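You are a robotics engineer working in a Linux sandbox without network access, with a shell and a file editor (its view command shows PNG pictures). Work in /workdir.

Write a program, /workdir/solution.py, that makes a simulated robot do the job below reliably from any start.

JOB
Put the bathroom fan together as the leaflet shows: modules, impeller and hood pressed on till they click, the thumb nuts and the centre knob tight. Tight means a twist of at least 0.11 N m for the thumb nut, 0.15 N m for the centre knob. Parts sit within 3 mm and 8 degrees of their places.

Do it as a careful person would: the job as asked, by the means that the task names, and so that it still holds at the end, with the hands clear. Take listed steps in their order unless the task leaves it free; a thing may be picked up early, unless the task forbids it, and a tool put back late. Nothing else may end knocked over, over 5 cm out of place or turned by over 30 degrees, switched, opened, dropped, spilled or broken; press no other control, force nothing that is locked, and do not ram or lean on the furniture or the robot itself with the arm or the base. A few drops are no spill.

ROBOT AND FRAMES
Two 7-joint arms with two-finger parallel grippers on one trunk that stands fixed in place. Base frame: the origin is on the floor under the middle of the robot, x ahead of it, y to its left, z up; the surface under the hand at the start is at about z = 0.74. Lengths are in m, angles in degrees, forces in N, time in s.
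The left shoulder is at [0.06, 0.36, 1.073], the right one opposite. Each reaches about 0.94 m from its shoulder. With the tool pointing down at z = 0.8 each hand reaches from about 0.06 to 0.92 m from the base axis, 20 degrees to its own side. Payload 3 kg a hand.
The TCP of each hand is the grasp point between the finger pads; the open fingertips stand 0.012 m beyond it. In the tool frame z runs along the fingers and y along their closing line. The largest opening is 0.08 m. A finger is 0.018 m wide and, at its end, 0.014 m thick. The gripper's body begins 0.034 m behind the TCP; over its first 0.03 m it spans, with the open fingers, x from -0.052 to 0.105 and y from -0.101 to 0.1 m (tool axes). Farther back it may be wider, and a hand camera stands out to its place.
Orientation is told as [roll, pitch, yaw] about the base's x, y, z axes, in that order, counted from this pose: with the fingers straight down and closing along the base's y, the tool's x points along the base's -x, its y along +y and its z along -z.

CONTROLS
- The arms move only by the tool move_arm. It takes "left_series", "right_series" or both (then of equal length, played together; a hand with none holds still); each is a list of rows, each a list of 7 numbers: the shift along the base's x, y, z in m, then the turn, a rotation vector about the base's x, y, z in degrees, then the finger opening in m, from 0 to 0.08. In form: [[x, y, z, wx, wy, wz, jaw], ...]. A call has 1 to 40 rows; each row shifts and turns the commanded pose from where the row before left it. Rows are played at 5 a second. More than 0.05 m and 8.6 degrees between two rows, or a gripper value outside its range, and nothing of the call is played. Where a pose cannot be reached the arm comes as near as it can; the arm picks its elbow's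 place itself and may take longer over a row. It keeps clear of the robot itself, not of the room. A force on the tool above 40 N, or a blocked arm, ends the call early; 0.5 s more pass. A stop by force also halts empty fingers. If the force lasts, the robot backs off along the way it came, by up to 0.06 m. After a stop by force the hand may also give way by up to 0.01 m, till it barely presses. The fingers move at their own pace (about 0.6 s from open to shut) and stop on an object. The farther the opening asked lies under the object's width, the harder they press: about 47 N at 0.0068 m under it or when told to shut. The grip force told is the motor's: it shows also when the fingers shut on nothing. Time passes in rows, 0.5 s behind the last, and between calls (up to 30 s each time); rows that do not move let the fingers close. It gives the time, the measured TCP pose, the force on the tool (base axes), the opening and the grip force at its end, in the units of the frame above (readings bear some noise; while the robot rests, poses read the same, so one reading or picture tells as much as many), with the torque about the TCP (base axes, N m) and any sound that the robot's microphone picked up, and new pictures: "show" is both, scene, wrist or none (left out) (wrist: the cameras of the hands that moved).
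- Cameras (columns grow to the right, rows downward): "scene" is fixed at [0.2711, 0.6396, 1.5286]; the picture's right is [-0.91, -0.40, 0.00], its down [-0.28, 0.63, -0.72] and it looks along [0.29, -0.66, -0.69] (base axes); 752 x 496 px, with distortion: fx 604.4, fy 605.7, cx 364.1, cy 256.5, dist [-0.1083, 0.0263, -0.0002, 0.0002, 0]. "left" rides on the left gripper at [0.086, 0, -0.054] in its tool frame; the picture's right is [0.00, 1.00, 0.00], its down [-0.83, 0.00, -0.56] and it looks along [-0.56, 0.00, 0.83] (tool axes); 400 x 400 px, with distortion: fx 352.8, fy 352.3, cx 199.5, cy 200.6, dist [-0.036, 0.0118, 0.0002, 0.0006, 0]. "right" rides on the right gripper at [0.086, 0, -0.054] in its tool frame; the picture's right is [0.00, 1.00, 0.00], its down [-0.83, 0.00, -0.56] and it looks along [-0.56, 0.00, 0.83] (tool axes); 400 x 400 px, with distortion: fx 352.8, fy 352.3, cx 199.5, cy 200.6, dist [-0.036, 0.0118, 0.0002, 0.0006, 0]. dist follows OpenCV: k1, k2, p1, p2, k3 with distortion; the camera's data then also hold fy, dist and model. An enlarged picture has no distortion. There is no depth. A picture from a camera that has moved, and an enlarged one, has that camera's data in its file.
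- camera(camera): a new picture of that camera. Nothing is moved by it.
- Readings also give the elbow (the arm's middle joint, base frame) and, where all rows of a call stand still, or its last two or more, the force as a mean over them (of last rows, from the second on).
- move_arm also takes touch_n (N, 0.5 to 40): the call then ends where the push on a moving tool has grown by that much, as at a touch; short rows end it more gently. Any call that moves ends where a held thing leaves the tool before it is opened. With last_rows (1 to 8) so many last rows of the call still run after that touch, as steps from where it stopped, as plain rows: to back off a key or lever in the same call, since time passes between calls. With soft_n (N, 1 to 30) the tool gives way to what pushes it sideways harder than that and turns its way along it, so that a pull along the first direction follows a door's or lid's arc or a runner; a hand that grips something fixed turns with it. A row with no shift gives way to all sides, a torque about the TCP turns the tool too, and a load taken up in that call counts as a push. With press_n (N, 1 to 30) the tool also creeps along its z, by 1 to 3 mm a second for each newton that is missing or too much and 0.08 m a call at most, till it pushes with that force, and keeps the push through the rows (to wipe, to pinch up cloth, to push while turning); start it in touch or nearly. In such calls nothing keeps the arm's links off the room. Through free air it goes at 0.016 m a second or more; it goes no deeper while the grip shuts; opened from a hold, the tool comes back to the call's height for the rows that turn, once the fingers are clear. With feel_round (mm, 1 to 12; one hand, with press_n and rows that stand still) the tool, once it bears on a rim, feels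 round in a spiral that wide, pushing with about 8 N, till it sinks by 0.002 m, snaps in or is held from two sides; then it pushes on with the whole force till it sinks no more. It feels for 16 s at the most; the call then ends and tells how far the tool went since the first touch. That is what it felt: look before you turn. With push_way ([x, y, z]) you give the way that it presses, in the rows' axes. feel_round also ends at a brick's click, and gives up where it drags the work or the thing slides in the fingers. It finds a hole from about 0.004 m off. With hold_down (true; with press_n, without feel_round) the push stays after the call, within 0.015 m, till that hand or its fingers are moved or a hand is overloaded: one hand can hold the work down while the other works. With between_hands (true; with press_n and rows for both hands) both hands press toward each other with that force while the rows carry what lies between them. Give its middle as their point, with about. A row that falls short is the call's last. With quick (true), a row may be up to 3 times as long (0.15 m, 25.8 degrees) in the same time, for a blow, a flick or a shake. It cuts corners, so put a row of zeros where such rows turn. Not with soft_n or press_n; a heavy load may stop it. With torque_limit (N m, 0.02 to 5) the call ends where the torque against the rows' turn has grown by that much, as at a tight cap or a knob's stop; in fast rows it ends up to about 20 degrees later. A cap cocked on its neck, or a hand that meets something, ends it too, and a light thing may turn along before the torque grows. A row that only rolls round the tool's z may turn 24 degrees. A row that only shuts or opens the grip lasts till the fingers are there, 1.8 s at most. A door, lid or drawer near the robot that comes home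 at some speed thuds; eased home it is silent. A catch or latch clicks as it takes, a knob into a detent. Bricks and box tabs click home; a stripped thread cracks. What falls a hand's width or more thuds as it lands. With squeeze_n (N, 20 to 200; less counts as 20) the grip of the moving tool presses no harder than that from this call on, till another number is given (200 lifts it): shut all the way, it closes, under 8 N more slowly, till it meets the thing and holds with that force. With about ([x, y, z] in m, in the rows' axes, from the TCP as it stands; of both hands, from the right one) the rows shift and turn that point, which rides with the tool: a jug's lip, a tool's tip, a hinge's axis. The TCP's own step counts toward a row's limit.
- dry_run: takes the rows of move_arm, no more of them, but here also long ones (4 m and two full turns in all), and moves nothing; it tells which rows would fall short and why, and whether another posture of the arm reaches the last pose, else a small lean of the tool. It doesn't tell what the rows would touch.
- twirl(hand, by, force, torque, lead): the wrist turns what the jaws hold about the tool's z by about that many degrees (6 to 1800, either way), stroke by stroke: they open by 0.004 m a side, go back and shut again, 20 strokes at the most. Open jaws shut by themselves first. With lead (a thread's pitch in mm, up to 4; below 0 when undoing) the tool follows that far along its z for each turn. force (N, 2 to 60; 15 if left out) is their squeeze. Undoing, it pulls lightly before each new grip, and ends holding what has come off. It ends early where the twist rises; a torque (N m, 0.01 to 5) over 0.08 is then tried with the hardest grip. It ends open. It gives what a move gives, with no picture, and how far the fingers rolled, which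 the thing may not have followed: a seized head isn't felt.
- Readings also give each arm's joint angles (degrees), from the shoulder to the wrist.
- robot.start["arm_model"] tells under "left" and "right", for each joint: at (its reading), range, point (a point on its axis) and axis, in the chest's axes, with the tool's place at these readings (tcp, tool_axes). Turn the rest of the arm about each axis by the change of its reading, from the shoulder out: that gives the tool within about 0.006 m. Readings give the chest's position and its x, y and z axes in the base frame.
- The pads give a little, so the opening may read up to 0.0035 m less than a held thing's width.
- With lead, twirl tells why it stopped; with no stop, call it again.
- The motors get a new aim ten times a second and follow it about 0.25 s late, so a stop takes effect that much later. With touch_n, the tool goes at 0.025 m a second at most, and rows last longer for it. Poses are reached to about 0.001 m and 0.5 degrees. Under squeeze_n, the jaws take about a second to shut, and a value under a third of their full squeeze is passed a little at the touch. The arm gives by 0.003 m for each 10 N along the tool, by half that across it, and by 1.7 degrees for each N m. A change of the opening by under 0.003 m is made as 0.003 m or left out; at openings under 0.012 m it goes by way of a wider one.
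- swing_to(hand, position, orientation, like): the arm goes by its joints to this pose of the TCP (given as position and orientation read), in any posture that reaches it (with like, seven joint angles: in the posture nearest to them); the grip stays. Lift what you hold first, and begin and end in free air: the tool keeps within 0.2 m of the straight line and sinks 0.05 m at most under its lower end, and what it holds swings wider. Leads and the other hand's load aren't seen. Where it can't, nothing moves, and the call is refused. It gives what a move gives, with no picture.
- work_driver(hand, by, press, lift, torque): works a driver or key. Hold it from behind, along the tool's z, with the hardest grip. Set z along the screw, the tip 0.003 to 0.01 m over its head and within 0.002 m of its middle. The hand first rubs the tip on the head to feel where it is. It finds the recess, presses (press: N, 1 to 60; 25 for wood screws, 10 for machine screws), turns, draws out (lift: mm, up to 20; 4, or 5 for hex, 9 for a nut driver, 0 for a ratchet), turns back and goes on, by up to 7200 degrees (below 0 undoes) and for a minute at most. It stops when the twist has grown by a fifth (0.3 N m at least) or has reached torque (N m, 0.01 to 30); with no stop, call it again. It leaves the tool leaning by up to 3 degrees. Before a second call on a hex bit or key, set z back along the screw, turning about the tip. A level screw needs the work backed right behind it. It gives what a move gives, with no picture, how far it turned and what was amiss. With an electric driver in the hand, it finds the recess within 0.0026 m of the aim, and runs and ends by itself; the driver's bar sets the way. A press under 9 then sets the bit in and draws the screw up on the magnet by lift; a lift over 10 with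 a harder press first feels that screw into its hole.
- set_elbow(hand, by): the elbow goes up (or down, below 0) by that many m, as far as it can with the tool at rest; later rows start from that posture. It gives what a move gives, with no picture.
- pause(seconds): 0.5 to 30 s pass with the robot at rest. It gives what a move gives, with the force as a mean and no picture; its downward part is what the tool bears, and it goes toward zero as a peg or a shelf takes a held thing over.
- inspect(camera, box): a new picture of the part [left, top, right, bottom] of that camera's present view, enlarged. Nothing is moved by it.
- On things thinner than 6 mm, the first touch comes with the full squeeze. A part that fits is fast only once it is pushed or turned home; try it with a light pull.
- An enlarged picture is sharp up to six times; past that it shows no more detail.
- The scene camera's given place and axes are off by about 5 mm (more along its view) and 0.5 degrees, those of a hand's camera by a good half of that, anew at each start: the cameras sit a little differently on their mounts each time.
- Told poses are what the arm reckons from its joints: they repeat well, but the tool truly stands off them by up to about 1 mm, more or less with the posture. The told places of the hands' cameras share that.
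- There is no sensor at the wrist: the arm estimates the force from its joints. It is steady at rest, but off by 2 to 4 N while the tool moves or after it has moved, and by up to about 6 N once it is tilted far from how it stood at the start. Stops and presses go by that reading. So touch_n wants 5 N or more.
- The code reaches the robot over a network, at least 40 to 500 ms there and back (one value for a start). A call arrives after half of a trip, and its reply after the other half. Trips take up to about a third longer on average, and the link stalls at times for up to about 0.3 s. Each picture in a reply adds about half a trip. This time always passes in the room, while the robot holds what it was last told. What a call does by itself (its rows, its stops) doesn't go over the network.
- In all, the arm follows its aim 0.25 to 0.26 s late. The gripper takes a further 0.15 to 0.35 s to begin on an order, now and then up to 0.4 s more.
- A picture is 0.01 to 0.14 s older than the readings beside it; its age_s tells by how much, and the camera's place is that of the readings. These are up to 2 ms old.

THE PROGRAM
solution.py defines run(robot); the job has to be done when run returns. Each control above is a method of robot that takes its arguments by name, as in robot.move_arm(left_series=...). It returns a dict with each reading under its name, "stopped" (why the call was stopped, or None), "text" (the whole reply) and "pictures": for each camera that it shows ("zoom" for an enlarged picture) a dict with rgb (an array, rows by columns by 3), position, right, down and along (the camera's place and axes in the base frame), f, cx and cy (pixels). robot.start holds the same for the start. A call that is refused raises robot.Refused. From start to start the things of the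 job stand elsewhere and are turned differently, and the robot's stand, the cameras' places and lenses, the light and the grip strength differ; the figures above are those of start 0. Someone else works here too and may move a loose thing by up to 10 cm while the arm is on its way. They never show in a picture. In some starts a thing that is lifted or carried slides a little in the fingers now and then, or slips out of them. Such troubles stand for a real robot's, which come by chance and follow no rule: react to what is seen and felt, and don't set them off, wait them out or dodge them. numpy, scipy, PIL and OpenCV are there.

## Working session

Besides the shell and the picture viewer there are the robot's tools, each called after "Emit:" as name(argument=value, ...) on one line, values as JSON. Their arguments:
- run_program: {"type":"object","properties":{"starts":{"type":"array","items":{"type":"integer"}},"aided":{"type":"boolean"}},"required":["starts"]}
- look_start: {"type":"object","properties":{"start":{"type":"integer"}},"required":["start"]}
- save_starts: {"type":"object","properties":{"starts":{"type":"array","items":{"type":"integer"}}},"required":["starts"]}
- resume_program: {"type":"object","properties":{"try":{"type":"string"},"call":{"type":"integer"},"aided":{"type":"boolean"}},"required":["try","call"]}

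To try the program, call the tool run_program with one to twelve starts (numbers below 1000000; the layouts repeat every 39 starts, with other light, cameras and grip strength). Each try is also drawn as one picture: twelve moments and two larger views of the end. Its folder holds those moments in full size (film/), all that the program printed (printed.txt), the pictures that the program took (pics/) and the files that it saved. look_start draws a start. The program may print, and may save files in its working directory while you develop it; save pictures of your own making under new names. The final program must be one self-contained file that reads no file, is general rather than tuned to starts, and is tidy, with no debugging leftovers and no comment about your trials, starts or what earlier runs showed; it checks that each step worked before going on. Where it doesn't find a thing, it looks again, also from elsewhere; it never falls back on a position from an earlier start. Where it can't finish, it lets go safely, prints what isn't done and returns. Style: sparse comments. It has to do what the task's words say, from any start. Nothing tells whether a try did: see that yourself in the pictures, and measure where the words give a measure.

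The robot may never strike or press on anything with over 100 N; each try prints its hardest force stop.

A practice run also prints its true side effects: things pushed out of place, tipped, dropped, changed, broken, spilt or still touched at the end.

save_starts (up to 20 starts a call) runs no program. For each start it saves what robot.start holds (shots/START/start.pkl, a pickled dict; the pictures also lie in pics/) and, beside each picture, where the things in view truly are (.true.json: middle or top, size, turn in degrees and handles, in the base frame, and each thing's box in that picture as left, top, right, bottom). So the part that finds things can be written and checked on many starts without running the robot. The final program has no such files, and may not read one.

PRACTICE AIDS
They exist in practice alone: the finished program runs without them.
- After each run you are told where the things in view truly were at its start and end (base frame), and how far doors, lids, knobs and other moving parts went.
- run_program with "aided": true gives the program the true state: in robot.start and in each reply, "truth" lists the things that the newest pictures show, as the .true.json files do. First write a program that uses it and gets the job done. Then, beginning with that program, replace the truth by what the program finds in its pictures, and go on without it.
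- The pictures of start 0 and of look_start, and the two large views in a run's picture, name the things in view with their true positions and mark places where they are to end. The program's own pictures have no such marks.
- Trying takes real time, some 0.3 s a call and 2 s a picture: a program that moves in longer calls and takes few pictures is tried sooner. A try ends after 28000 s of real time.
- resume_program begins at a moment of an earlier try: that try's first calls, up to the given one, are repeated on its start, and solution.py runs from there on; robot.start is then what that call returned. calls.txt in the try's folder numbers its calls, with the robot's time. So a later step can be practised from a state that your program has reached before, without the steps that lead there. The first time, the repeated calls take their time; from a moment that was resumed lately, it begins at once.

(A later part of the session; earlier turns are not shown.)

```bash
cd /workdir/dev; cat src/30_vision.py
```

```text
# ---------------------------------------------------------------- measuring in pictures

Match = namedtuple("Match", "view points pixels normals seen")
Fit = namedtuple("Fit", "pose support seen")
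GRID = np.stack(np.meshgrid(np.arange(260, 1160, 2), np.arange(-800, 800, 2), [0]), -1)[:, :, 0]


def camera_pose(picture):
    u, _, v = np.linalg.svd(np.array([picture[k] for k in ("right", "down", "along")], float).T)
    pose = shift(*(np.array(picture["position"]) * 1000 - TABLE))
    pose[:3, :3] = u @ v
    return pose


class View:
    """An undistorted picture, its camera, and the shapes and poses of what may stand in the way."""

    def __init__(self, picture, mount, blockers):
        self.told = camera_pose(picture)
        self.pose = self.told @ mount
        self.f, self.centre = picture["f"], np.array([picture["cx"], picture["cy"]])
        self.image = cv2.GaussianBlur(picture["rgb"].astype(np.float32), (0, 0), 0.8)
        self.size = np.array(self.image.shape[1::-1])
        self.blockers = blockers

    def project(self, points):
        local = (points - self.pose[:3, 3]) @ self.pose[:3, :3]
        return local[..., :2] / np.maximum(local[..., 2:], 1.0) * self.f + self.centre

    def scale(self, point):
        return self.f / norm(point - self.pose[:3, 3])

    def shows(self, pixels):
        return np.all((pixels > 3) & (pixels < self.size - 4), -1)

    def uncovered(self, floor=0.0, ignored=()):
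        """Marks the pixels that show nothing known above some height."""
        mask = np.ones(self.image.shape[:2], np.float32)
        for shape, pose in self.blockers:
            for solid in (place(pose, solid) for solid in shape.solids):
                if solid[:, 2].max() > floor + 1 and shape not in ignored:
                    solid[:, 2] = np.maximum(solid[:, 2], floor)
                    pixels = np.clip(self.project(solid), -9000, 9000)
                    cv2.fillConvexPoly(mask, cv2.convexHull(pixels.round().astype(np.int32)), 0)
        return cv2.erode(mask, np.ones((3, 3)))


def sample(image, pixels):
    pixels = pixels.astype(np.float32)
    return cv2.remap(image, pixels[..., 0], pixels[..., 1], cv2.INTER_LINEAR, borderMode=cv2.BORDER_REPLICATE)


def ring_mean(values, inner, outer):
    """The mean of values on the grid over a ring about each place."""
    steps = np.arange(-(outer // 2), outer // 2 + 1) * 2
    distance = np.hypot(*np.meshgrid(steps, steps))
    ring = ((distance >= inner) & (distance <= outer)).astype(np.float32)
    return cv2.filter2D(values, -1, ring / ring.sum())


def peaks(score, ground, least, spacing, most):
    found = []
    while len(found) < most and score.max() > least:
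        found.append(ground.reshape(-1, 3)[score.argmax()])
        score = score * (apart(ground, found[-1]) >= spacing)
    return found


def candidates(view, kind, ground=GRID):
    """Places where the picture has a kind's colours, the likeliest first: on the bare table, or on some ground."""
    free = view.uncovered()
    tones = np.log(view.image + 12) @ np.array([BRIGHT, (1, 0, -1), GREEN], np.float32).T
    half = len(free) // 2
    far = tones[half:][free[half:] > 0]
    if not len(far):
        return []
    low, high = np.percentile(far[:, 0], (10, 45))
    tones -= np.median(far[(far[:, 0] >= low) & (far[:, 0] <= high)], 0)
    z, *rings = kind.patches
    if ground is not GRID:
        free = view.uncovered(ignored=[other.shape for other in (PLATE, MOTOR, IMPELLER, HOOD, DISC)])
        rings = [ring for ring in rings if ring[2] is not TABLE_TONE]
    pixels = view.project(ground + z * Z)
    shown, score = sample(free, pixels) * view.shows(pixels), 1.0
    for inner, outer, tone in rings:
        like = np.exp(-0.5 * np.sum(((tones - tone[:3]) / tone[3:]) ** 2, 2)).astype(np.float32)
        seen, alike = (ring_mean(part, inner, outer) for part in (shown, shown * sample(like, pixels)))
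        score = score * np.maximum(alike, 0) / np.maximum(seen, 0.4 if tone is TABLE_TONE else 0.85)
    return peaks(score ** (1 / len(rings)), ground, 0.3, kind.shape.radius + 4, kind.count + (1 if ground is GRID else 4))


def oddities(view, kind, ground):
    """Places on the flat parts of some ground where the picture has edges that run all ways."""
    pixels = view.project(ground + 3 * Z)
    floors, areas = np.unique(ground[..., 2].round(), return_counts=True)
    shown = sum(sample(cv2.erode(view.uncovered(floor), np.ones((7, 7))), pixels)
                * cv2.erode(np.float32(np.abs(ground[..., 2] - floor) < 1), np.ones((3, 3)))
                for floor in floors[areas > 2200]) * view.shows(pixels)
    slope, angle = cv2.cartToPolar(*np.gradient(np.log(view.image + 12).mean(2)))
    busy, a, b = (ring_mean(shown * sample(np.clip(slope - 0.025, 0, 0.1) * part, pixels), 0, kind.shape.radius + 2)
                  for part in (1, np.cos(2 * angle), np.sin(2 * angle)))
    return peaks(busy - np.hypot(a, b), ground, 0.002, kind.shape.radius + 10, 8)


def visible(view, kind, pose):
    """The model's samples that the camera sees, with their pixels and outward normals there."""
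    eye, points = view.pose[:3, 3], place(pose, kind.edges[:, 0])
    tangent, out, face, other = np.moveaxis(kind.edges[:, 1:5] @ pose[:3, :3].T, 1, 0)
    sight = (points - eye) / norm(points - eye, axis=1, keepdims=True)
    a, b = np.sum(sight * face, 1), np.sum(sight * other, 1)
    pixels = view.project(points)
    keep = np.where(np.all(face == other, 1), a < -0.1, a * b < 0) & view.shows(pixels)
    for shape, at in [(kind.shape, pose), *view.blockers]:
        near = keep & (norm(np.cross(sight, place(at, shape.middle) - eye), axis=1) < shape.radius)
        if near.any():
            keep[near] = ~shape.hides(at, points[near], eye)
    along = view.project(points + 0.1 * tangent) - pixels
    normals = along[:, ::-1] * (1, -1) / (norm(along, axis=1, keepdims=True) + 1e-9)
    normals *= np.sign(np.sum(normals * (view.project(points + 0.1 * out) - pixels), 1))[:, None]
    return kind.edges[keep], pixels[keep], normals[keep]


def contrast(step, colours):
    """Strength of a colour step (samples x trials x rgb) in the sense that each sample expects."""
    signed = np.einsum("nsk,nk->ns", step, colours)
    return np.where(colours.any(1)[:, None], signed, norm(step, axis=2) / 2)


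def match(view, kind, pose, window):
    """Looks across each visible sample for its edge."""
    edges, pixels, normals = visible(view, kind, pose)
    if not len(edges):
        return Match(view, edges[:, 0], pixels, normals, 0)
    steps = np.arange(-window - 1, window + 1.01, 0.5)
    track = pixels[:, None] + normals[:, None] * steps[:, None]
    aside = normals[:, None, ::-1] * (1.5, -1.5)
    profile = sum(sample(view.image, track + k * aside) for k in (-1, 0, 1)) / 3
    strength = contrast(profile[:, :-2] - profile[:, 2:], edges[:, 5])
    best = np.argmax(strength[:, 1:-1], 1) + 1
    a, b, c = (strength[np.arange(len(best)), best + k] for k in (-1, 0, 1))
    offset = steps[best + 1] + 0.25 * np.clip((a - c) / np.minimum(a - 2 * b + c, -1e-6), -2, 2)
    good = (b > 2.0) & (b >= a) & (b >= c)
    return Match(view, edges[good, 0], (pixels + normals * offset[:, None])[good], normals[good], len(edges))


def residuals(matches, pose):
    """By how many pixels a model misses the edges that were found for it."""
    return np.concatenate([np.sum((m.view.project(place(pose, m.points)) - m.pixels) * m.normals, 1) for m in matches])


def nudge(step):
    return shift(*step[:3]) @ turn(*step[3:])


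def adjust(misses, start, spread, width):
    """Robust Gauss-Newton on misses(x), with x held near zero by its expected spread."""
    x, free = start.copy(), np.flatnonzero(spread)
    for _ in range(3):
        miss = misses(x)
        slope = np.stack([(misses(x + 0.01 * np.eye(len(x))[k]) - miss) / 0.01 for k in free], 1)
        weight = 0.3 / (1 + (miss / width) ** 2) / width ** 2
        prior = 1 / spread[free] ** 2
        x[free] -= np.linalg.solve(slope.T @ (slope * weight[:, None]) + np.diag(prior),
                                   slope.T @ (weight * miss) + prior * x[free])
    return x


def fit(views, kind, pose, spread, reach=2.0, frame=None):
    """Refines a pose that is within reach mm. spread: how far it may shift and turn in frame's axes."""
    middle = place(pose, kind.shape.middle)
    frame = shift(*middle) if frame is None else frame
    spread, x, rest, scale = np.array(spread, float), np.zeros(6), inv(frame) @ pose, views[0].scale(middle)

    def misses(x):
        return residuals(matches, frame @ nudge(x) @ rest)

    for window in np.geomspace(max(3.0, reach * scale), max(2.5, 0.4 * scale), 5):
        matches = [match(view, kind, frame @ nudge(x) @ rest, window) for view in views]
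        x = adjust(misses, x, spread, max(0.6, window / 4))
    seen = sum(found.seen for found in matches)
    return Fit(frame @ nudge(x) @ rest, np.sum(np.abs(misses(x)) < max(1.0, 0.25 * scale)) / max(seen, 1), seen)


def merit(found):
    return (2 * found.support - 1) * found.seen / (found.seen + 40)


def agreement(view, image, kind, pose, offsets, blur, mask=None):
    """How well a model's edges agree with a blurred picture at each of some shifts."""
    shown, _, normals = visible(view, kind, pose)
    if len(shown) < 8:
        return np.zeros(len(offsets))
    shown, normals = shown[::1 + len(shown) // 120], normals[::1 + len(shown) // 120, None]
    pixels = view.project(place(pose, shown[:, 0])[:, None] + offsets)
    step = sample(image, pixels - normals * blur) - sample(image, pixels + normals * blur)
    votes = np.tanh(contrast(step, shown[:, 5]) / 20) * view.shows(pixels)
    if mask is not None:
        votes = 0.3 + (votes - 0.3) * sample(mask, pixels)
    return votes.sum(0) / (len(shown) + 8)


def snap(view, kind, poses, reach, steps=12):
    """The best of some poses, each tried at level shifts of up to reach mm."""
    scale = view.scale(poses[0][:3, 3])
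    blur = max(1.0, reach * scale / steps)
    image = cv2.GaussianBlur(view.image, (0, 0), blur * 0.7)
    grid = np.arange(-reach, reach + 0.01, blur / scale)
    offsets = block(grid, grid, [0])
    scores = np.array([agreement(view, image, kind, pose, offsets, blur) for pose in poses])
    pose, offset = np.unravel_index(scores.argmax(), scores.shape)
    return shift(*offsets[offset]) @ poses[pose]


def settle(view, kind, poses, reach, steps=12, doubt=0.05):
    """Finds a thing within reach mm of one of some poses. Its height is known but for some doubt."""
    pose = snap(view, kind, poses, reach, steps)
    if reach > 25:
        pose = snap(view, kind, [spun(pose, a, pose[:3, 3]) for a in range(-6, 7, 2)], reach / 6)
    spread = 5, 5, doubt, 0, 0, 3 if kind.period or lean(pose) > 10 else 0
    found = fit([view], kind, pose, spread, 2 + reach / 40 + doubt / 5)
    return found._replace(pose=level(found.pose, pose[2, 3]))


def attitudes(kind):
    """Turns about its middle in which a thing may have come to rest after a fall."""
    step = 10 if kind.tumbles < 90 else 22.5 if kind.period else 15
    spins = np.arange(0, kind.period or 1, min(step, 700 / kind.shape.radius))
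    for tilt in np.arange(0, kind.tumbles + 1, step):
        ways = np.linspace(0, 360, max(1, round(360 * spoke(tilt)[1] / step)), endpoint=False)
        for way, spin in itertools.product(ways, spins):
            yield turn(z=way) @ turn(x=tilt) @ turn(z=spin) @ shift(*-kind.shape.middle * Z)


def tumble(views, kind, spot, relief):
    """Finds a thing that lies anyhow about a spot, from one or several sides."""
    reach, extent = min(30, 6 + 0.7 * kind.shape.radius), np.ptp(kind.shape.corners, axis=0)
    grid = np.linspace(-reach, reach, 19)
    box, sheet, step = block(grid, grid, grid), block(grid, grid, [0]), grid[1] - grid[0]
    borne = relief.clearance((spot + box)[:, None], 6) < extent.max() / 2 + 5
    box = box[(borne & (relief.headroom(kind, spot + box) > extent.min() / 2 - 3)) | ~box.any(1)]
    poses = [shift(*spot) @ attitude for attitude in attitudes(kind)]
    scores = np.zeros((len(poses), len(box)), np.float32) - np.float32(norm(box, axis=1) / reach / 50)
    for view in views:
        # A shift along the line of sight changes nothing, so a sheet of shifts across it stands for the whole box.
        axes = np.linalg.svd([spot - view.pose[:3, 3]])[2][::-1]
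        cell = np.clip(((box @ axes[:2].T + reach) / step).round().astype(int), 0, len(grid) - 1) @ (len(grid), 1)
        blur = max(1.0, 0.8 * step * view.scale(spot))
        image, bare = cv2.GaussianBlur(view.image, (0, 0), blur * 0.7), copy(view)
        mask, bare.blockers = cv2.erode(view.uncovered(spot[2] + 5), np.ones((int(blur),) * 2)), []
        for pose, score in zip(poses, scores):
            score += agreement(bare, image, kind, pose, sheet @ axes, blur, mask)[cell]
    fits = []
    for k in np.argsort(-scores.max(1))[:8 * len(views)]:
        pose = fit(views, kind, shift(*box[scores[k].argmax()]) @ poses[k], (3, 3, 3, 12, 12, 12), 1.5 * step).pose
        own = [fit([view], kind, pose, (0.4, 0.4, 0.4, 0, 0, 0), 1.0) for view in views]
        seen = sum(found.seen for found in own)
        fits.append(Fit(pose, sum(found.support * found.seen for found in own) / max(seen, 1), seen))
    return max(fits, key=lambda found: (found.support - 0.35) * found.seen)


def calibrate(views, kind, pose, mount):
    """The camera's true seat on its mount, from several views of one thing that stands on the table."""
    spread = np.array([3, 3, 6, 0.3, 0.3, 0.3] + [9, 9, 0, 0, 0, 9] + [0.25, 0.25, 0.25] * len(views), float)
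    x = np.concatenate([mount[:3, 3], rotvec(mount), np.zeros(len(spread) - 6)])
    own = [fit([view], kind, snap(view, kind, [pose], 22), (5, 5, 8, 0.5, 0.5, 2), 4.0).pose for view in views]
    matches = [match(view, kind, at, 2.5) for view, at in zip(views, own)]

    def misses(x):
        for view, error in zip(views, x[12:].reshape(-1, 3)):
            view.pose = shift(*error) @ view.told @ nudge(x[:6])
        return residuals(matches, pose @ nudge(x[6:12]))

    for width in (8.0, 2.0, 0.6):
        x = adjust(misses, x, spread, width)
    return nudge(x[:6]), pose @ nudge(x[6:12]), np.median(np.abs(misses(x)))
```

```bash
cd /workdir/dev; cat src/40_arm.py src/50_plan.py
```

```text
# ---------------------------------------------------------------- one arm

CAMERA = np.array([[0, -0.828, -0.5607, 86], [1, 0, 0, 0], [0, -0.5607, 0.828, -54], [0, 0, 0, 1]])
STRETCH = 712.0     # the farthest that the wrist gets from the shoulder
SWING = 150.0       # how far the hand turns either way from the middle of its range
FINGER = lattice((-9.5, 9.5), (-1, 16), (-10, 12), 4.5), lattice((-12, 12), (3, 27), (-35, -10), 8)
BODY = np.vstack([lattice((-22, 22), (-104, 104), (-50, -35), 10), lattice((-32, 32), (-104, 104), (-105, -50), 12),
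                  lattice((-54, -30), (-45, 45), (-82, -46), 10), lattice((-45, 45), (-45, 45), (-200, -105), 18),
                  place(CAMERA, lattice((-24, 24), (-13, 13), (-26, 0), 9))])


def fingers(gap):
    return [(solid + Y * gap / 2) * (1, side, 1) for solid in FINGER for side in (1, -1)]


class Arm:
    def __init__(self, robot, side):
        self.robot, self.side = robot, side
        self.sign = 1 if side == "left" else -1
        self.shoulder = np.array([60.0, 360 * self.sign, 333])
        self.lens = robot.start["pictures"].get(side) or robot.camera(camera=side)["pictures"][side]
        self.mount = np.eye(4)
        self.clicked = False
        self.shunned = []
        self.load, self.hold, self.width = None, None, 0.0
        self.take(robot.start)
        self.aim, self.jaw = self.pose, 80.0
        self.camera = inv(self.pose) @ camera_pose(self.lens)

    def take(self, reply):
        self.pose = shift(*(np.array(reply[self.side + "_position"]) * 1000 - TABLE))
        self.pose[:3, :3] = Rotation.from_euler("xyz", reply[self.side + "_orientation"], degrees=True).as_matrix()
        self.pose = self.pose @ DOWN
        self.gap = reply[self.side + "_finger_gap"] * 1000
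        self.force = np.array(reply[self.side + "_wrist_force"])
        self.twist = reply[self.side + "_wrist_torque"][2]
        self.joints = np.array(reply[self.side + "_joint angles"])
        self.stop = reply["stopped"] or ("out of reach" if "out of reach" in reply["text"] else None)
        self.clicked |= bool(re.search("heard:.*(snap|click)", reply["text"]))
        self.carry()

    def carry(self):
        if self.load:
            self.load.pose = self.pose @ self.hold

    @property
    def at(self):
        return self.pose[:3, 3]

    @property
    def holding(self):
        return -6 < self.gap - self.width < 2

    @property
    def wound_up(self):
        return abs(self.joints[2]) > 80 or abs(self.joints[4]) > 140

    @property
    def level_frame(self):
        """A level frame at the TCP with y along the fingers' closing line."""
        return flat(*self.at, heading(self.pose[:3, 1]) - 90)

    def middle_yaw(self, poses):
        return heading(poses[..., :3, 3] - self.shoulder) - 45 * self.sign

    def yaw(self, poses):
        """The turn about the vertical, counted so that the wrist never passes through its stop."""
        upright, middle = poses @ DOWN, self.middle_yaw(poses)
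        angle = np.arctan2(upright[..., 1, 0] - upright[..., 0, 1], upright[..., 0, 0] + upright[..., 1, 1])
        return middle + wrap(np.degrees(angle) - middle)

    def wrist(self, poses):
        axis = poses[..., :3, 2]
        flange = poses[..., :3, 3] - 207 * axis
        out = flange - self.shoulder
        out -= np.sum(out * axis, -1, keepdims=True) * axis
        return flange - 88 * out / norm(out, axis=-1, keepdims=True)

    def stretch(self, poses):
        return norm(self.wrist(poses) - self.shoulder, axis=-1)

    def dislike(self, poses):
        """An extra cost for poses like those that have failed."""
        cost = np.zeros(len(poses))
        for bad, price in self.shunned:
            near = norm((poses - bad)[:, :3, 3] / (25, 25, 90), axis=1) < 1
            cost[near & (norm((poses - bad)[:, :3, :3], axis=(1, 2)) < 0.6)] += price
        return cost

    def drawn_in(self, pose):
        """The pose, or one nearer to the shoulder if it is out of reach."""
        return shift(*spoke(heading(self.shoulder - pose[:3, 3])) * 1.15 * excess(self.stretch(pose), STRETCH)) @ pose

    def between(self, a, b, pace=45.0):
        """Poses from a to b, a row apart."""
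        a, b = (np.r_[p[:3, 3], self.yaw(p), rotvec(turn(z=-self.yaw(p)) @ p @ DOWN)] for p in (a, b))
        n = int(np.ceil(max(1, norm((b - a)[:3]) / pace, norm((b - a)[3:]) / 8)))
        return [flat(*v[:4]) @ turn(*v[4:]) @ DOWN for v in np.linspace(a, b, n + 1)[1:]]

    def play(self, poses, **options):
        """Moves through poses. Tells whether the last one was reached without a stop."""
        rows = [np.r_[(b - a)[:3, 3] / 1000, rotvec(b @ inv(a)), self.jaw / 1000].round(7).tolist()
                for a, b in zip([self.aim, *poses], poses)]
        for first in range(0, len(rows), 40):
            self.take(self.robot.move_arm(**{self.side + "_series": rows[first:first + 40]}, **options))
            if self.stop:
                self.aim = self.pose
                return False
        self.aim = poses[-1]
        return True

    def go(self, *goals, pace=45.0, **options):
        """Moves through free air."""
        path = sum((self.between(a, b, pace) for a, b in zip([self.aim, *goals], goals)), [self.aim])
        if not self.play(path[1:], **options):
            trouble = Trouble(f"the {self.side} hand was stopped: {self.stop}")
            if "left the tool" not in self.stop:
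                self.shunned.append((goals[-1], np.inf if self.stop == "out of reach" else 40))
            if self.stop == "out of reach":
                near = np.argmin([norm((pose - self.pose) * (100, 100, 100, 1)) for pose in path])
                self.play(self.between(self.pose, path[near]) + path[near::-1])
            raise trouble
        # The readings scatter about the commanded pose, so half the difference is taken for drift.
        self.aim = self.aim @ nudge(np.r_[(inv(self.aim) @ self.pose)[:3, 3], rotvec(inv(self.aim) @ self.pose)] / 2)

    def feel(self, goal, force=7.0):
        """Moves until it touches something. Tells whether it did."""
        return not self.play(self.between(self.aim, goal, 2.2), touch_n=force)

    def roll(self, angle, pace, **options):
        """Turns the upright hand about its own axis."""
        steps = np.linspace(0, angle, int(abs(angle) / pace + 0.999) + 1)[1:]
        return not len(steps) or self.play([self.aim @ turn(z=-step) for step in steps], **options)

    def grip(self, opening, **options):
        self.jaw = opening
        self.play([self.aim], **options)

    def unwind(self):
        """Brings the shoulder back to its usual posture, with the hand ending where it is."""
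        like = [-self.sign * heading(self.at - self.shoulder), 15, 0, 110, 0, 55, self.joints[6]]
        orientation = Rotation.from_matrix((self.pose @ DOWN)[:3, :3]).as_euler("xyz", degrees=True)
        with suppress(self.robot.Refused):
            self.take(self.robot.swing_to(hand=self.side, position=((self.at + TABLE) / 1000).tolist(),
                                          orientation=orientation.tolist(), like=np.round(like, 1).tolist()))
            self.aim = self.pose

    def twirl(self, angle, torque):
        """Screws down what is between the fingers, and backs off. Gives the angle and whether the torque was met."""
        reply = self.robot.twirl(hand=self.side, by=angle, torque=torque, lead=PITCH)
        self.take(reply)
        self.aim, self.jaw = self.pose, self.gap
        rolled = re.search(r"fingers rolled: (-?[\d.]+)", reply["text"])
        reached = "twist" in (self.stop or "")
        self.play([shift(z=25) @ self.aim])
        self.roll(-self.sign * (self.joints[6] + 45), 20)
        return float(rolled[1]) if rolled else 0.0, reached

    def picture(self, point=None, radius=None):
        """The whole picture, or an enlargement about a point."""
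        size = np.array(self.lens["rgb"].shape[1::-1])
        box = np.r_[0, 0, size]
        if point is not None:
            local = place(inv(self.pose @ self.camera @ self.mount), point)
            local[2] = max(local[2], 1.0)
            half = np.clip(self.lens["f"] * radius / local[2], 34, size.min() / 2)
            middle = local[:2] / local[2] * self.lens["f"] + (self.lens["cx"], self.lens["cy"])
            middle = np.clip(middle, half, size - half)
            box = np.r_[middle - half, middle + half]
        picture = self.robot.inspect(camera=self.side, box=box.round().astype(int).tolist())["pictures"]["zoom"]
        self.pose = camera_pose(picture) @ inv(self.camera)
        self.carry()
        return picture

# ---------------------------------------------------------------- where the hands can go

@dataclass(eq=False)
class Thing:
    kind: Kind
    pose: np.ndarray
    mounted: bool = False

    @property
    def middle(self):
        return place(self.pose, self.kind.shape.middle * Z)

    @property
    def corners(self):
        return place(self.pose, self.kind.shape.corners)

    @property
    def stands(self):
        return lean(self.pose) < 2 and self.pose[2, 3] < 2

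    @property
    def outline(self):
        ring = cv2.convexHull(self.corners[:, :2].astype(np.float32))[:, 0]
        sides = zip(ring, np.roll(ring, 1, 0))
        return np.vstack([np.linspace(a, b, int(norm(b - a) / 12) + 1, endpoint=False) for a, b in sides])


CELL, CORNER, CELLS = 2.0, np.array([100, -900]), np.array([600, 900])


def cells(points):
    return np.stack([(points[..., k] - CORNER[k]) / CELL for k in (0, 1)], -1).astype(np.float32)


def read(values, points):
    """What a map of the table holds at some points."""
    rows = cells(points).reshape(len(points), -1, 2)
    return cv2.remap(values, rows, None, cv2.INTER_NEAREST).reshape(points.shape[:-1])


def solids(things):
    return [place(thing.pose, solid) for thing in things for solid in thing.kind.shape.solids]


def chart(bodies):
    """A map of the table with the height of the highest solid at each place."""
    heights = np.zeros(CELLS[::-1], np.float32)
    for solid in bodies:
        ring = cv2.convexHull(np.clip(cells(solid).round(), 0, CELLS - 1).astype(np.int32))
        x, y, width, depth = cv2.boundingRect(ring)
        rows, columns = np.nonzero(cv2.fillConvexPoly(np.zeros((depth, width), np.uint8), ring - (x, y), 1))
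        tops = np.full(len(rows), solid[:, 2].max())
        for face in np.unique(ConvexHull(solid).equations.round(3), axis=0):
            if 0.2 < face[2] < 1:
                tops = np.minimum(tops, -((np.c_[columns + x, rows + y] * CELL + CORNER) @ face[:2] + face[3]) / face[2])
        heights[rows + y, columns + x] = np.maximum(heights[rows + y, columns + x], tops)
    return heights


def distances(marked):
    return cv2.distanceTransform((~marked).astype(np.uint8), cv2.DIST_L2, 5) * CELL


class Relief:
    """The heights of some things, also widened by margins."""

    def __init__(self, things):
        disc = cv2.getStructuringElement(cv2.MORPH_ELLIPSE, (7, 7))
        self.wide = {0: chart(solids(things))}
        for narrow, margin in ((0, 6), (6, 12), (12, 60)):
            self.wide[margin] = cv2.dilate(self.wide[narrow], disc, iterations=(margin - narrow) // 6)
        self.ground = cv2.morphologyEx(self.wide[0], cv2.MORPH_OPEN, np.ones((5, 5)))

    def headroom(self, kind, middles):
        """How high a thing's middle is over what it may rest on. Studs pass through it; bulky things are hollow."""
        return middles[:, 2] - (0 if kind.bulky else read(self.ground, middles))

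    def clearance(self, points, margin):
        return (points[..., 2] - read(self.wide[margin], points)).min(-1)

    def under_forearm(self, arm, poses):
        wrist = arm.wrist(poses)
        return self.clearance(wrist[:, None] + (arm.shoulder - wrist)[:, None] * [[0], [0.1], [0.2]], 60) - 55

    def costs(self, arm, poses, opening):
        """How awkward some hand poses are; infinite for those that are out of reach or in something."""
        stretch, swing = arm.stretch(poses), np.abs(arm.yaw(poses) - arm.middle_yaw(poses))
        across = -arm.sign * poses[:, 1, 3]
        cost = (lean(poses @ DOWN) / 7) ** 2 + excess(stretch, 670) / 2 + swing / 60 + excess(across, 60) / 10
        cramp = 300 - apart(arm.wrist(poses), arm.shoulder)
        cost += excess(cramp, 0) / 2 + arm.dislike(poses)
        cost[(stretch > STRETCH) | (swing > SWING) | (across > 240) | (cramp > 70)] = np.inf
        for points, margin, room, price in ((np.vstack(fingers(opening)), 0, 0.5, np.inf), (BODY, 6, 4, np.inf),
                                            (np.vstack(fingers(opening + 12)), 6, 0.5, 12), (BODY, 12, 9, 12)):
            left = np.flatnonzero(np.isfinite(cost))
            if len(left):
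                cost[left[self.clearance(place_all(poses[left], points), margin) < room]] += price
        return np.where(self.under_forearm(arm, poses) < 0, np.inf, cost)

    def lift(self, arm, poses):
        """By how much each of some poses has to rise for the hand and its load to pass over everything."""
        points = [BODY, *fingers(max(arm.jaw, arm.gap))]
        if arm.load:
            corners = arm.load.kind.shape.corners
            points.append(place(arm.hold, lattice(*zip(corners.min(0), corners.max(0)), 14)))
        return 14 - np.minimum(self.clearance(place_all(poses, np.vstack(points)), 12), self.under_forearm(arm, poses))


def tilted(point, yaws, tilts=(-52, -46, -40, -33, -26, *range(-20, 21, 5), 26, 33)):
    """Hand poses whose fingertips reach down to a point."""
    return np.array([tool(*point[:2], point[2] + spoke(abs(tilt)) @ (12, 9, 0), yaw, tilt)
                     for yaw in yaws for tilt in tilts])


def grasps(thing):
    """Groups of hand poses that hold a thing, each with the width between the fingers."""
    kind, pose = thing.kind, thing.pose
    if lean(pose) < 6 and kind.round_grip:
        return [(tilted(place(pose, Z * (kind.grip - 12)), range(0, 360, 10)), kind.widths[0])]
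    if kind.bulky:
        downhill = heading(-pose[2, :3])
        return [(pose @ tilted(Z * (kind.grip - 12), (downhill, downhill + 180)), kind.widths[0])]
    groups = []
    for k, width in enumerate(kind.widths):
        point = place(pose, Z * (kind.grip - 12))
        if lean(pose) > 45:
            point = place(pose, Z * kind.widths[2] * (0.5 if k == 2 else 0.87)) - 6.5 * Z
        point[2] = max(point[2], thing.corners[:, 2].min() + 1.5)
        across = np.cross(pose[:3, 2], Z) if k == 0 and kind.round_grip else pose[:3, k]
        if abs(across[2]) < 0.3:
            groups.append((tilted(point, heading(across) + np.array([90, -90])), width))
    return groups


def clutches(thing):
    """Groups of hand poses that get a small thing out of an awkward place, though it may turn in them."""
    groups = []
    for yaw in range(0, 180, 15):
        across = spoke(yaw + 90)
        spans = (thing.corners - thing.middle) @ across
        point = thing.middle + across * (spans.max() + spans.min()) / 2 - 3.5 * Z
        if np.ptp(spans) < 60:
            groups.append((tilted(point, (yaw, yaw + 180), range(-30, 31, 15)), np.ptp(spans)))
    return groups


def plainest(kind, pose):
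    """The plainest pose for a thing that was measured to lie so."""
    middle, axis = place(pose, kind.shape.middle * Z), pose[:3, 2]
    if not kind.period:
        axis = -axis if kind.tumbles == 90 and axis @ (Z - 0.3 * X) < 0 else axis
        tipped = flat(*middle, heading(axis) + 90) @ turn(x=np.degrees(np.arccos(axis[2].clip(-1, 1))))
        pose = tipped @ shift(*-kind.shape.middle * Z)
    if np.abs(place(pose, kind.shape.corners) - kind.shape.corners)[:, 2].max() < 2 + kind.shape.radius / 40:
        return flat(*middle[:2], 0, heading(pose[:3, 0]))
    return pose


def raised(thing, angle):
    """A thing's pose on the table at the origin, turned towards upright by some angle."""
    axis = np.cross(thing.pose[:3, 2], Z) if 10 < lean(thing.pose) < 170 else thing.pose[:3, 0]
    tipped = Thing(thing.kind, turn(*angle * axis / norm(axis)) @ thing.pose)
    return shift(*-tipped.middle[:2], -tipped.corners[:, 2].min()) @ tipped.pose


def turns(pose, kind):
    """A pose in each of the turns that make no difference."""
    return np.array([spun(pose, a, pose[:3, 3]) for a in range(0, 360, kind.period or 15)])
```

```bash
cd /workdir/dev; cat src/60_bench.py
```

```text
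# ---------------------------------------------------------------- finding, picking and carrying

Plan = namedtuple("Plan", "cost thing arm grasp width opening goal")
# How much wider than a thing the fingers open, and how far aside of and above their best place they may hold it.
CRAMPS = (12, [0], [0]), (8, [0, -5, 5], [0, 3]), (3.5, [0, -4, 4, -7, 7], [0, 2.5, 5])
VANTAGES = ((660, -60), (520, -320), (520, 320), (430, 150), (660, 60), (430, -150), (690, 450), (690, -450))


class Bench:
    """The two arms and what is known of the things on the table."""

    def __init__(self, robot):
        self.arms = Arm(robot, "left"), Arm(robot, "right")
        self.things = []
        self.inland = None

    def all_of(self, kind):
        return [thing for thing in self.things if thing.kind is kind]

    def others(self, *but):
        return [thing for thing in self.things if thing not in but]

    def arm_for(self, point):
        return min(self.arms, key=lambda arm: apart(arm.shoulder, point))

    def use(self, arm):
        if self.arm is not arm:
            self.park()
        self.arm = arm

    def park(self):
        self.travel(tool(640, 520 * self.arm.sign, 250))
        if self.arm.wound_up:
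            self.arm.unwind()

    def travel(self, goal):
        """Goes over whatever is in the way. A load is carried no higher than it has to be."""
        arm = self.arm
        path = np.array([arm.aim, *arm.between(arm.aim, goal, 14)])
        needed = 150 + Relief(self.others(arm.load)).lift(arm, np.array([arm.drawn_in(level(p, 150)) for p in path]))
        steps = np.arange(len(path))
        away = np.abs(steps - steps[:, None])
        heights = (needed - (12 if arm.load else 3) * excess(away, 3)).max(1)
        ends = np.maximum(path[0, 2, 3] - 12 * steps, path[-1, 2, 3] - 12 * steps[::-1]) if arm.load else path[:, 2, 3]
        path = [arm.drawn_in(level(pose, z)) for pose, z in zip(path, np.maximum(heights, ends))]
        rise = arm.between(arm.aim, path[0], 30)
        arm.go(*rise, rise[-1], *path[2:-1:2], path[-1], path[-1], *arm.between(path[-1], goal, 25))

    def rise(self, by=60):
        self.arm.go(self.arm.drawn_in(shift(z=by) @ self.arm.aim), pace=30)

    # -------- looking

    def look(self, point=None, radius=None, *but):
        arm = self.arm
        picture = arm.picture(point, radius)
        blockers = [(thing.kind.shape, thing.pose) for thing in self.others(*but)]
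        return View(picture, arm.mount, [*blockers, (Shape(*fingers(arm.gap)), arm.pose)])

    def look_at(self, thing, margin):
        return self.look(thing.middle, thing.kind.shape.radius + margin, thing)

    def viewpoints(self, point, distance, tilts):
        """Free hand poses that have a point in the middle of the picture, the handiest first."""
        poses = [tool(0, 0, 0, yaw, tilt) for yaw in range(0, 360, 15) for tilt in tilts]
        poses = np.array([shift(*(point - place(pose @ CAMERA, Z * distance))) @ pose for pose in poses])
        cost = Relief(self.others(self.arm.load)).costs(self.arm, shift(z=-20) @ poses, 80)
        cost[self.arm.stretch(poses) > STRETCH - 10] = np.inf
        return poses[np.argsort(cost)[:np.isfinite(cost).sum()]]

    def overlook(self, point, distance):
        poses = self.viewpoints(point, distance, (-15, 0, 15))
        if not len(poses):
            raise Trouble("there is no place to look from")
        self.travel(poses[0])

    def walk_round(self, poses, count, swing):
        """Goes to some of the viewpoints in turn, spread over a range of directions."""
        yaws = self.arm.yaw(poses) - self.arm.yaw(poses[0])
        for wanted in np.linspace(max(yaws.min(), -swing), min(yaws.max(), swing), count):
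            yield self.travel(poses[np.argmin(np.abs(yaws - wanted) + np.arange(len(poses)) / 2)])

    def see(self, thing, reach=8, least=0.45):
        """Measures a resting thing anew. Tells whether it is still there."""
        angles = range(-6, 7, 3) if thing.kind.period or lean(thing.pose) > 10 else [0]
        poses = [spun(thing.pose, a, thing.middle) for a in angles]
        found = settle(self.look_at(thing, reach + 4), thing.kind, poses, reach)
        if found.support < least or found.seen < 12:
            return False
        thing.pose = found.pose
        return True

    def identify(self, kind, spot, reach=22):
        """The thing of a kind that rests on the table about a spot, if there is one."""
        view = self.look(spot + kind.shape.middle * Z, kind.shape.radius + reach)
        # Landmarks are sought before the calibration, when they may seem to stand higher or lower than they do.
        fits, doubt = [], 8 if kind in LANDMARKS else 0.05
        for rest in kind.rests:
            period = 360 if lying(rest) else kind.period
            for sector in np.array_split(np.arange(0, period or 1, 7.5), 1 + period // 90):
                fits.append(settle(view, kind, [flat(*spot, a) @ rest for a in sector], reach, doubt=doubt))
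        best = max(fits, key=lambda found: found.support * found.seen / (found.seen + 10))
        thing = Thing(kind, best.pose)
        free = read(chart(solids(self.things)), thing.middle[None])[0] < thing.middle[2] - 2.5
        return thing if free and best.support > 0.5 and best.seen > kind.least_seen else None

    def missing(self, kinds):
        return [kind for kind in kinds if len(self.all_of(kind)) < kind.count]

    def scan(self, kinds):
        """Looks for things that rest on the table."""
        view = self.look()
        for kind in self.missing(kinds):
            if kind is LEAFLET:
                self.find_leaflet(view)
                continue
            for spot in candidates(view, kind):
                if self.missing([kind]) and (thing := self.identify(kind, spot)):
                    self.things.append(thing)
                    view.blockers.append((kind.shape, thing.pose))

    def leads(self, kind, relief):
        """Spots in the present view, on the table or on anything, where a thing may have fallen."""
        view, ground, spots = self.look(), GRID + read(relief.ground, GRID)[..., None] * Z, []
        for spot in candidates(view, kind) + candidates(view, kind, ground) + oddities(view, kind, ground):
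            if all(norm(spot - other) > 8 for other in spots):
                spots.append(spot)
        return [spot + kind.shape.middle * Z for spot in spots]

    def rummage(self, kind):
        """Looks for a thing that may lie anyhow, and examines the likeliest finds from three sides."""
        radius, relief = kind.shape.radius + 22, Relief(self.things)
        guesses = [tumble([self.look(spot, radius)], kind, spot, relief) for spot in self.leads(kind, relief)]
        guesses = [Thing(kind, guess.pose) for guess in sorted(guesses, key=merit, reverse=True) if merit(guess) > 0]
        for _ in range(3):
            if not guesses:
                return
            spot = guesses[0].middle
            guesses = [guess for guess in guesses if norm(guess.middle - spot) > 10]
            if thing := self.examine(kind, spot, relief):
                return self.things.append(thing)

    def examine(self, kind, spot, relief):
        distance = 185 + 1.4 * kind.shape.radius
        if len(self.viewpoints(spot, distance, (0,))) < 5:
            self.use(self.arm_for(spot))
        poses = self.viewpoints(spot, distance, (-24, -12, 0, 12))
        sights = spot + ((poses @ CAMERA)[:, None, :3, 3] - spot) * np.linspace(0.05, 0.7, 60)[:, None]
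        if not len(poses) or not (clear := relief.clearance(sights, 0) > 2).any():
            return None
        views = [self.look(spot, kind.shape.radius + 22) for _ in self.walk_round(poses[clear], 3, 70)]
        found = tumble(views, kind, spot, relief)
        thing = Thing(kind, plainest(kind, found.pose))
        return thing if merit(found) > 0.24 and relief.headroom(kind, thing.middle[None])[0] > 2.5 else None

    def find_leaflet(self, view):
        for plate in self.all_of(PLATE):
            if abs(self.arm.at[1]) < 100:
                found = settle(view, LEAFLET, [flat(*plate.middle[:2] + (290, 0), 0, a) for a in range(-24, 25, 6)], 170)
                if found.support > 0.55:
                    self.things.append(Thing(LEAFLET, found.pose))

    def gather(self, kinds, fallen=False):
        """Looks from one place after another till all things of some kinds are found."""
        for yaw, height in ((0, 430), (-45, 380), (45, 380)):
            for x, y in sorted(VANTAGES, key=lambda at: at[1] * self.arm.sign < 0):
                if self.missing(kinds):
                    self.use(self.arm_for(np.array([x, y, 0])))
                    self.travel(self.arm.drawn_in(tool(x, y, height, yaw, -14)))
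                    if self.arm.wound_up:
                        self.arm.unwind()
                    if fallen:
                        self.rummage(kinds[0])
                    if self.missing(kinds):
                        self.scan(kinds)
        if self.missing(kinds):
            raise Lost("cannot find the " + ", ".join(kind.name for kind in self.missing(kinds)))

    def seek(self, thing):
        """Finds a thing that is no longer where it was."""
        self.things.remove(thing)
        for distance in (300, 400):
            if self.missing([thing.kind]):
                self.overlook(thing.middle * (1, 1, 0), distance + thing.kind.shape.radius)
                self.rummage(thing.kind)
        self.gather([thing.kind], True)

    def calibrate(self, plate):
        arm = self.arm
        views = [self.look_at(plate, 0) for _ in self.walk_round(self.viewpoints(plate.middle, 270, (0, 12)), 4, 90)]
        mount, pose, miss = calibrate(views, PLATE, plate.pose, arm.mount)
        if miss > 0.9:
            raise Trouble(f"the {arm.side} camera's views do not agree")
        arm.mount, plate.pose = mount, pose

    def survey(self):
        self.things = []
        for arm in self.arms:
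            self.use(arm)
        self.gather(LANDMARKS)
        for arm in sorted(self.arms, key=lambda arm: arm is not self.arm):
            self.use(arm)
            self.calibrate(self.all_of(PLATE)[0])
        # Before the calibration, one ring of the hood's grille may have been taken for another.
        self.things = self.others(*self.all_of(HOOD))
        with suppress(Lost):
            self.gather(KINDS)
        self.inland = distances(chart([np.vstack([thing.corners for thing in self.things])]) == 0)

    # -------- planning

    def plan(self, thing, goals, extra=0.0, most_tilt=60, cramp=0, holds=grasps):
        """The handiest way to take a thing to one of some poses, or None. The more cramp, the poorer the grip."""
        slack, asides, ups = CRAMPS[cramp]
        relief, best = Relief(self.others(thing)), None
        own = Relief([thing])
        for arm, (poses, width) in itertools.product(self.arms, holds(thing)):
            poses = poses[own.clearance(place_all(poses, np.vstack([BODY, *fingers(width + 12)])), 0) > 0.5]
            if not len(poses):
                continue
            shifts = list(itertools.product(asides, ups))
            picks = np.repeat([abs(x) + z for x, z in shifts], len(poses)) + 3.0 * (arm is not self.arm)
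            poses = np.vstack([shift(z=z) @ poses @ shift(x) for x, z in shifts])
            picks += relief.costs(arm, poses, width + slack)
            for k in np.argsort(picks):
                if picks[k] >= (best.cost if best else np.inf):
                    break
                ends = goals @ inv(thing.pose) @ poses[k]
                if lean(ends[0] @ DOWN) > most_tilt:
                    continue
                cost = picks[k] + relief.costs(arm, ends, width + 8) + extra
                cost += np.abs(arm.yaw(ends) - arm.yaw(poses[k])) / 90
                if cost.min() < (best.cost if best else np.inf):
                    best = Plan(cost.min(), thing, arm, poses[k], width, width + slack, goals[cost.argmin()])
        return best

    def open_places(self, thing, rest, towards, avoid=()):
        """Poses on free parts of the table, where the arm that works at a point reaches well, and their costs."""
        spots = block(range(300, 900, 10), range(-600, 600, 10), [0])
        radius = apart(thing.corners, thing.middle).max()
        room = read(distances(chart([*solids(self.others(thing)), *avoid]) > 0), spots) - radius
        cost = excess(70, room) + apart(spots, thing.middle) / 20
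        cost += excess(apart(spots, self.arm_for(towards).shoulder), 680) / 2
        cost[(room < 12) | (read(self.inland, spots) < min(radius, 25))] = np.inf
        goals, costs = [], []
        while len(goals) < 8 * 24 and np.isfinite(cost.min()):
            spot = spots[cost.argmin()]
            goals += [flat(*spot, a) @ rest for a in range(0, 360, 15)]
            costs += [cost.min()] * 24
            cost[apart(spots, spot) < 70] = np.inf
        if not goals:
            raise Trouble(f"there is no room to put the {thing.kind.name} down")
        return np.array(goals), np.array(costs)

    # -------- handling

    def take_hold(self, plan):
        """Grips a thing. Gives False if it turns out to lie otherwise than was planned for."""
        thing, kind, planned = plan.thing, plan.thing.kind, plan.thing.pose
        self.use(plan.arm)
        arm = self.arm
        arm.jaw = plan.opening
        self.travel(shift(z=55) @ plan.grasp)
        if arm.wound_up:
            self.park()
            self.travel(shift(z=55) @ plan.grasp)
        if not self.see(thing):
            self.seek(thing)
            return False
        grasp = thing.pose @ inv(planned) @ plan.grasp
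        if apart(grasp[:3, 3], plan.grasp[:3, 3]) > 5:
            return False
        arm.go(shift(z=55) @ grasp, grasp, touch_n=12)
        arm.grip(0, squeeze_n=kind.squeeze)
        arm.width = plan.width if thing.stands else np.clip(arm.gap + 1, min(kind.widths), plan.width)
        if not arm.holding:
            arm.shunned.append((grasp, 40))
            raise Trouble(f"the fingers did not close on the {kind.name}")
        across = arm.level_frame[:3, 1]
        thing.pose = shift(*across * (across @ (arm.at - thing.middle))) @ thing.pose
        arm.load, arm.hold = thing, inv(arm.pose) @ thing.pose
        return True

    def see_load(self):
        """Measures how the load lies in the fingers. Tells whether it was made out."""
        arm, thing, kind = self.arm, self.arm.load, self.arm.load.kind
        if not arm.holding:
            raise Trouble(f"the {kind.name} has slipped out")
        view = self.look_at(thing, 10)
        axes = arm.level_frame[:3, :3]
        if kind.soft:
            own = thing.pose[:3, :3].T @ axes
            oval = own @ np.diag((1.04, arm.gap / arm.width, 1)) @ own.T
            kind = replace(kind, edges=np.hstack([kind.edges[:, :2] @ oval, kind.edges[:, 2:]]))
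        spread, tries = (2, 0.7, 2, 0.2, 1.5, 2 if kind.period else 0), []
        angles = range(-15, 16, 3) if kind.period and kind.round_grip else [0]
        for sunk, angle in itertools.product((0, 3, 6), angles):
            start = shift(z=-sunk) @ spun(thing.pose, angle, thing.middle)
            found = fit([view], kind, start, spread, 3.0, arm.level_frame)
            tries.append((found.support + 0.1 * (sunk == 0) - 0.003 * abs(angle), found))
        found = max(tries, key=lambda pair: pair[0])[1]
        if found.support < 0.45:
            return False
        change, trust = found.pose @ inv(thing.pose), min(1, 2.5 * (found.support - 0.4))
        if found.support > 0.8 and lean(change) > 4:
            thing.pose = found.pose
        else:
            thing.pose = spun(thing.pose, trust * heading(change[:3, 0]), thing.middle)
            # The picture shows well only what lies across the line of sight. What slides, slides down.
            seen = visible(view, kind, found.pose)[0][:, 0].mean(0)
            slid = (place(found.pose, seen) - place(thing.pose, seen)) @ axes
            across = np.cross((place(thing.pose, seen) - view.pose[:3, 3]) @ axes, Y)
            across /= norm(across)
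            off = slid @ across
            doubt = np.array((0.5, 0, 8) if off < -1.2 else (4, 0, 0.5) if off > 1.5 else (0.4, 0, 0.16))
            step = off * doubt * across / (doubt @ across ** 2 + 0.16 / trust) + 0.8 * trust * slid[1] * Y
            thing.pose = shift(*axes @ step) @ thing.pose
        arm.hold = inv(arm.pose) @ thing.pose
        return True

    def let_go(self):
        arm = self.arm
        arm.play([arm.pose])
        arm.load = None
        arm.grip(arm.width + 8)
        self.rise()

    def put_down(self, goal):
        arm, thing = self.arm, self.arm.load
        self.travel(shift(z=16) @ goal @ inv(arm.hold))
        self.see_load()
        hand = goal @ inv(arm.hold)
        if lean(inv(hand) @ arm.pose) > 8:
            hand = level(arm.pose, arm.at[2] - thing.corners[:, 2].min())
        arm.feel(shift(z=-3) @ hand, 5)
        self.let_go()
        thing.pose = goal

    def plan_ferry(self, thing, towards, avoid):
        """A way to take a thing to a better place, upright or as near to that as one grip allows."""
        rests, plan = [np.eye(4)], None
        if lean(thing.pose) > 135:
            rests = [raised(thing, 90), raised(thing, 72)]
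        elif lying(thing.pose) and thing.kind.widths[-1] < thing.kind.widths[0]:
            # A squat part falls flat by itself from over half way.
            rests += [raised(thing, 75), raised(thing, 60)]
        for cramp, rest in itertools.product((0, 1), rests):
            plan = plan or self.plan(thing, *self.open_places(thing, rest, towards, avoid), cramp=cramp)
        if plan:
            return plan
        # It is moved as it lies, to where it can be taken better.
        goals, costs = self.open_places(thing, raised(thing, 0), towards, avoid)
        holds = [(inv(thing.pose) @ pose, width) for poses, width in grasps(thing) for pose in poses]
        relief = Relief(self.others(thing))
        after = [relief.costs(arm, goals @ hold, width + 30) for hold, width in holds for arm in self.arms
                 if lean(thing.pose) > 45 and place(hold, BODY)[:, 2].min() > 4]
        costs += np.min([np.full(len(goals), 500), *after], 0)
        for cramp, way in itertools.product((1, 2), (grasps, clutches)):
            plan = plan or self.plan(thing, goals, costs, cramp=cramp, holds=way)
        return plan

    def ferry(self, thing, towards, avoid=()):
        plan = self.plan_ferry(thing, towards, avoid)
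        if not plan:
            raise Trouble(f"the {thing.kind.name} cannot be reached")
        if self.take_hold(plan):
            self.put_down(plan.goal)
            if abs(wrap(lean(thing.pose), 90)) > 2 or not self.see(thing, 8, 0.7):
                self.seek(thing)
```

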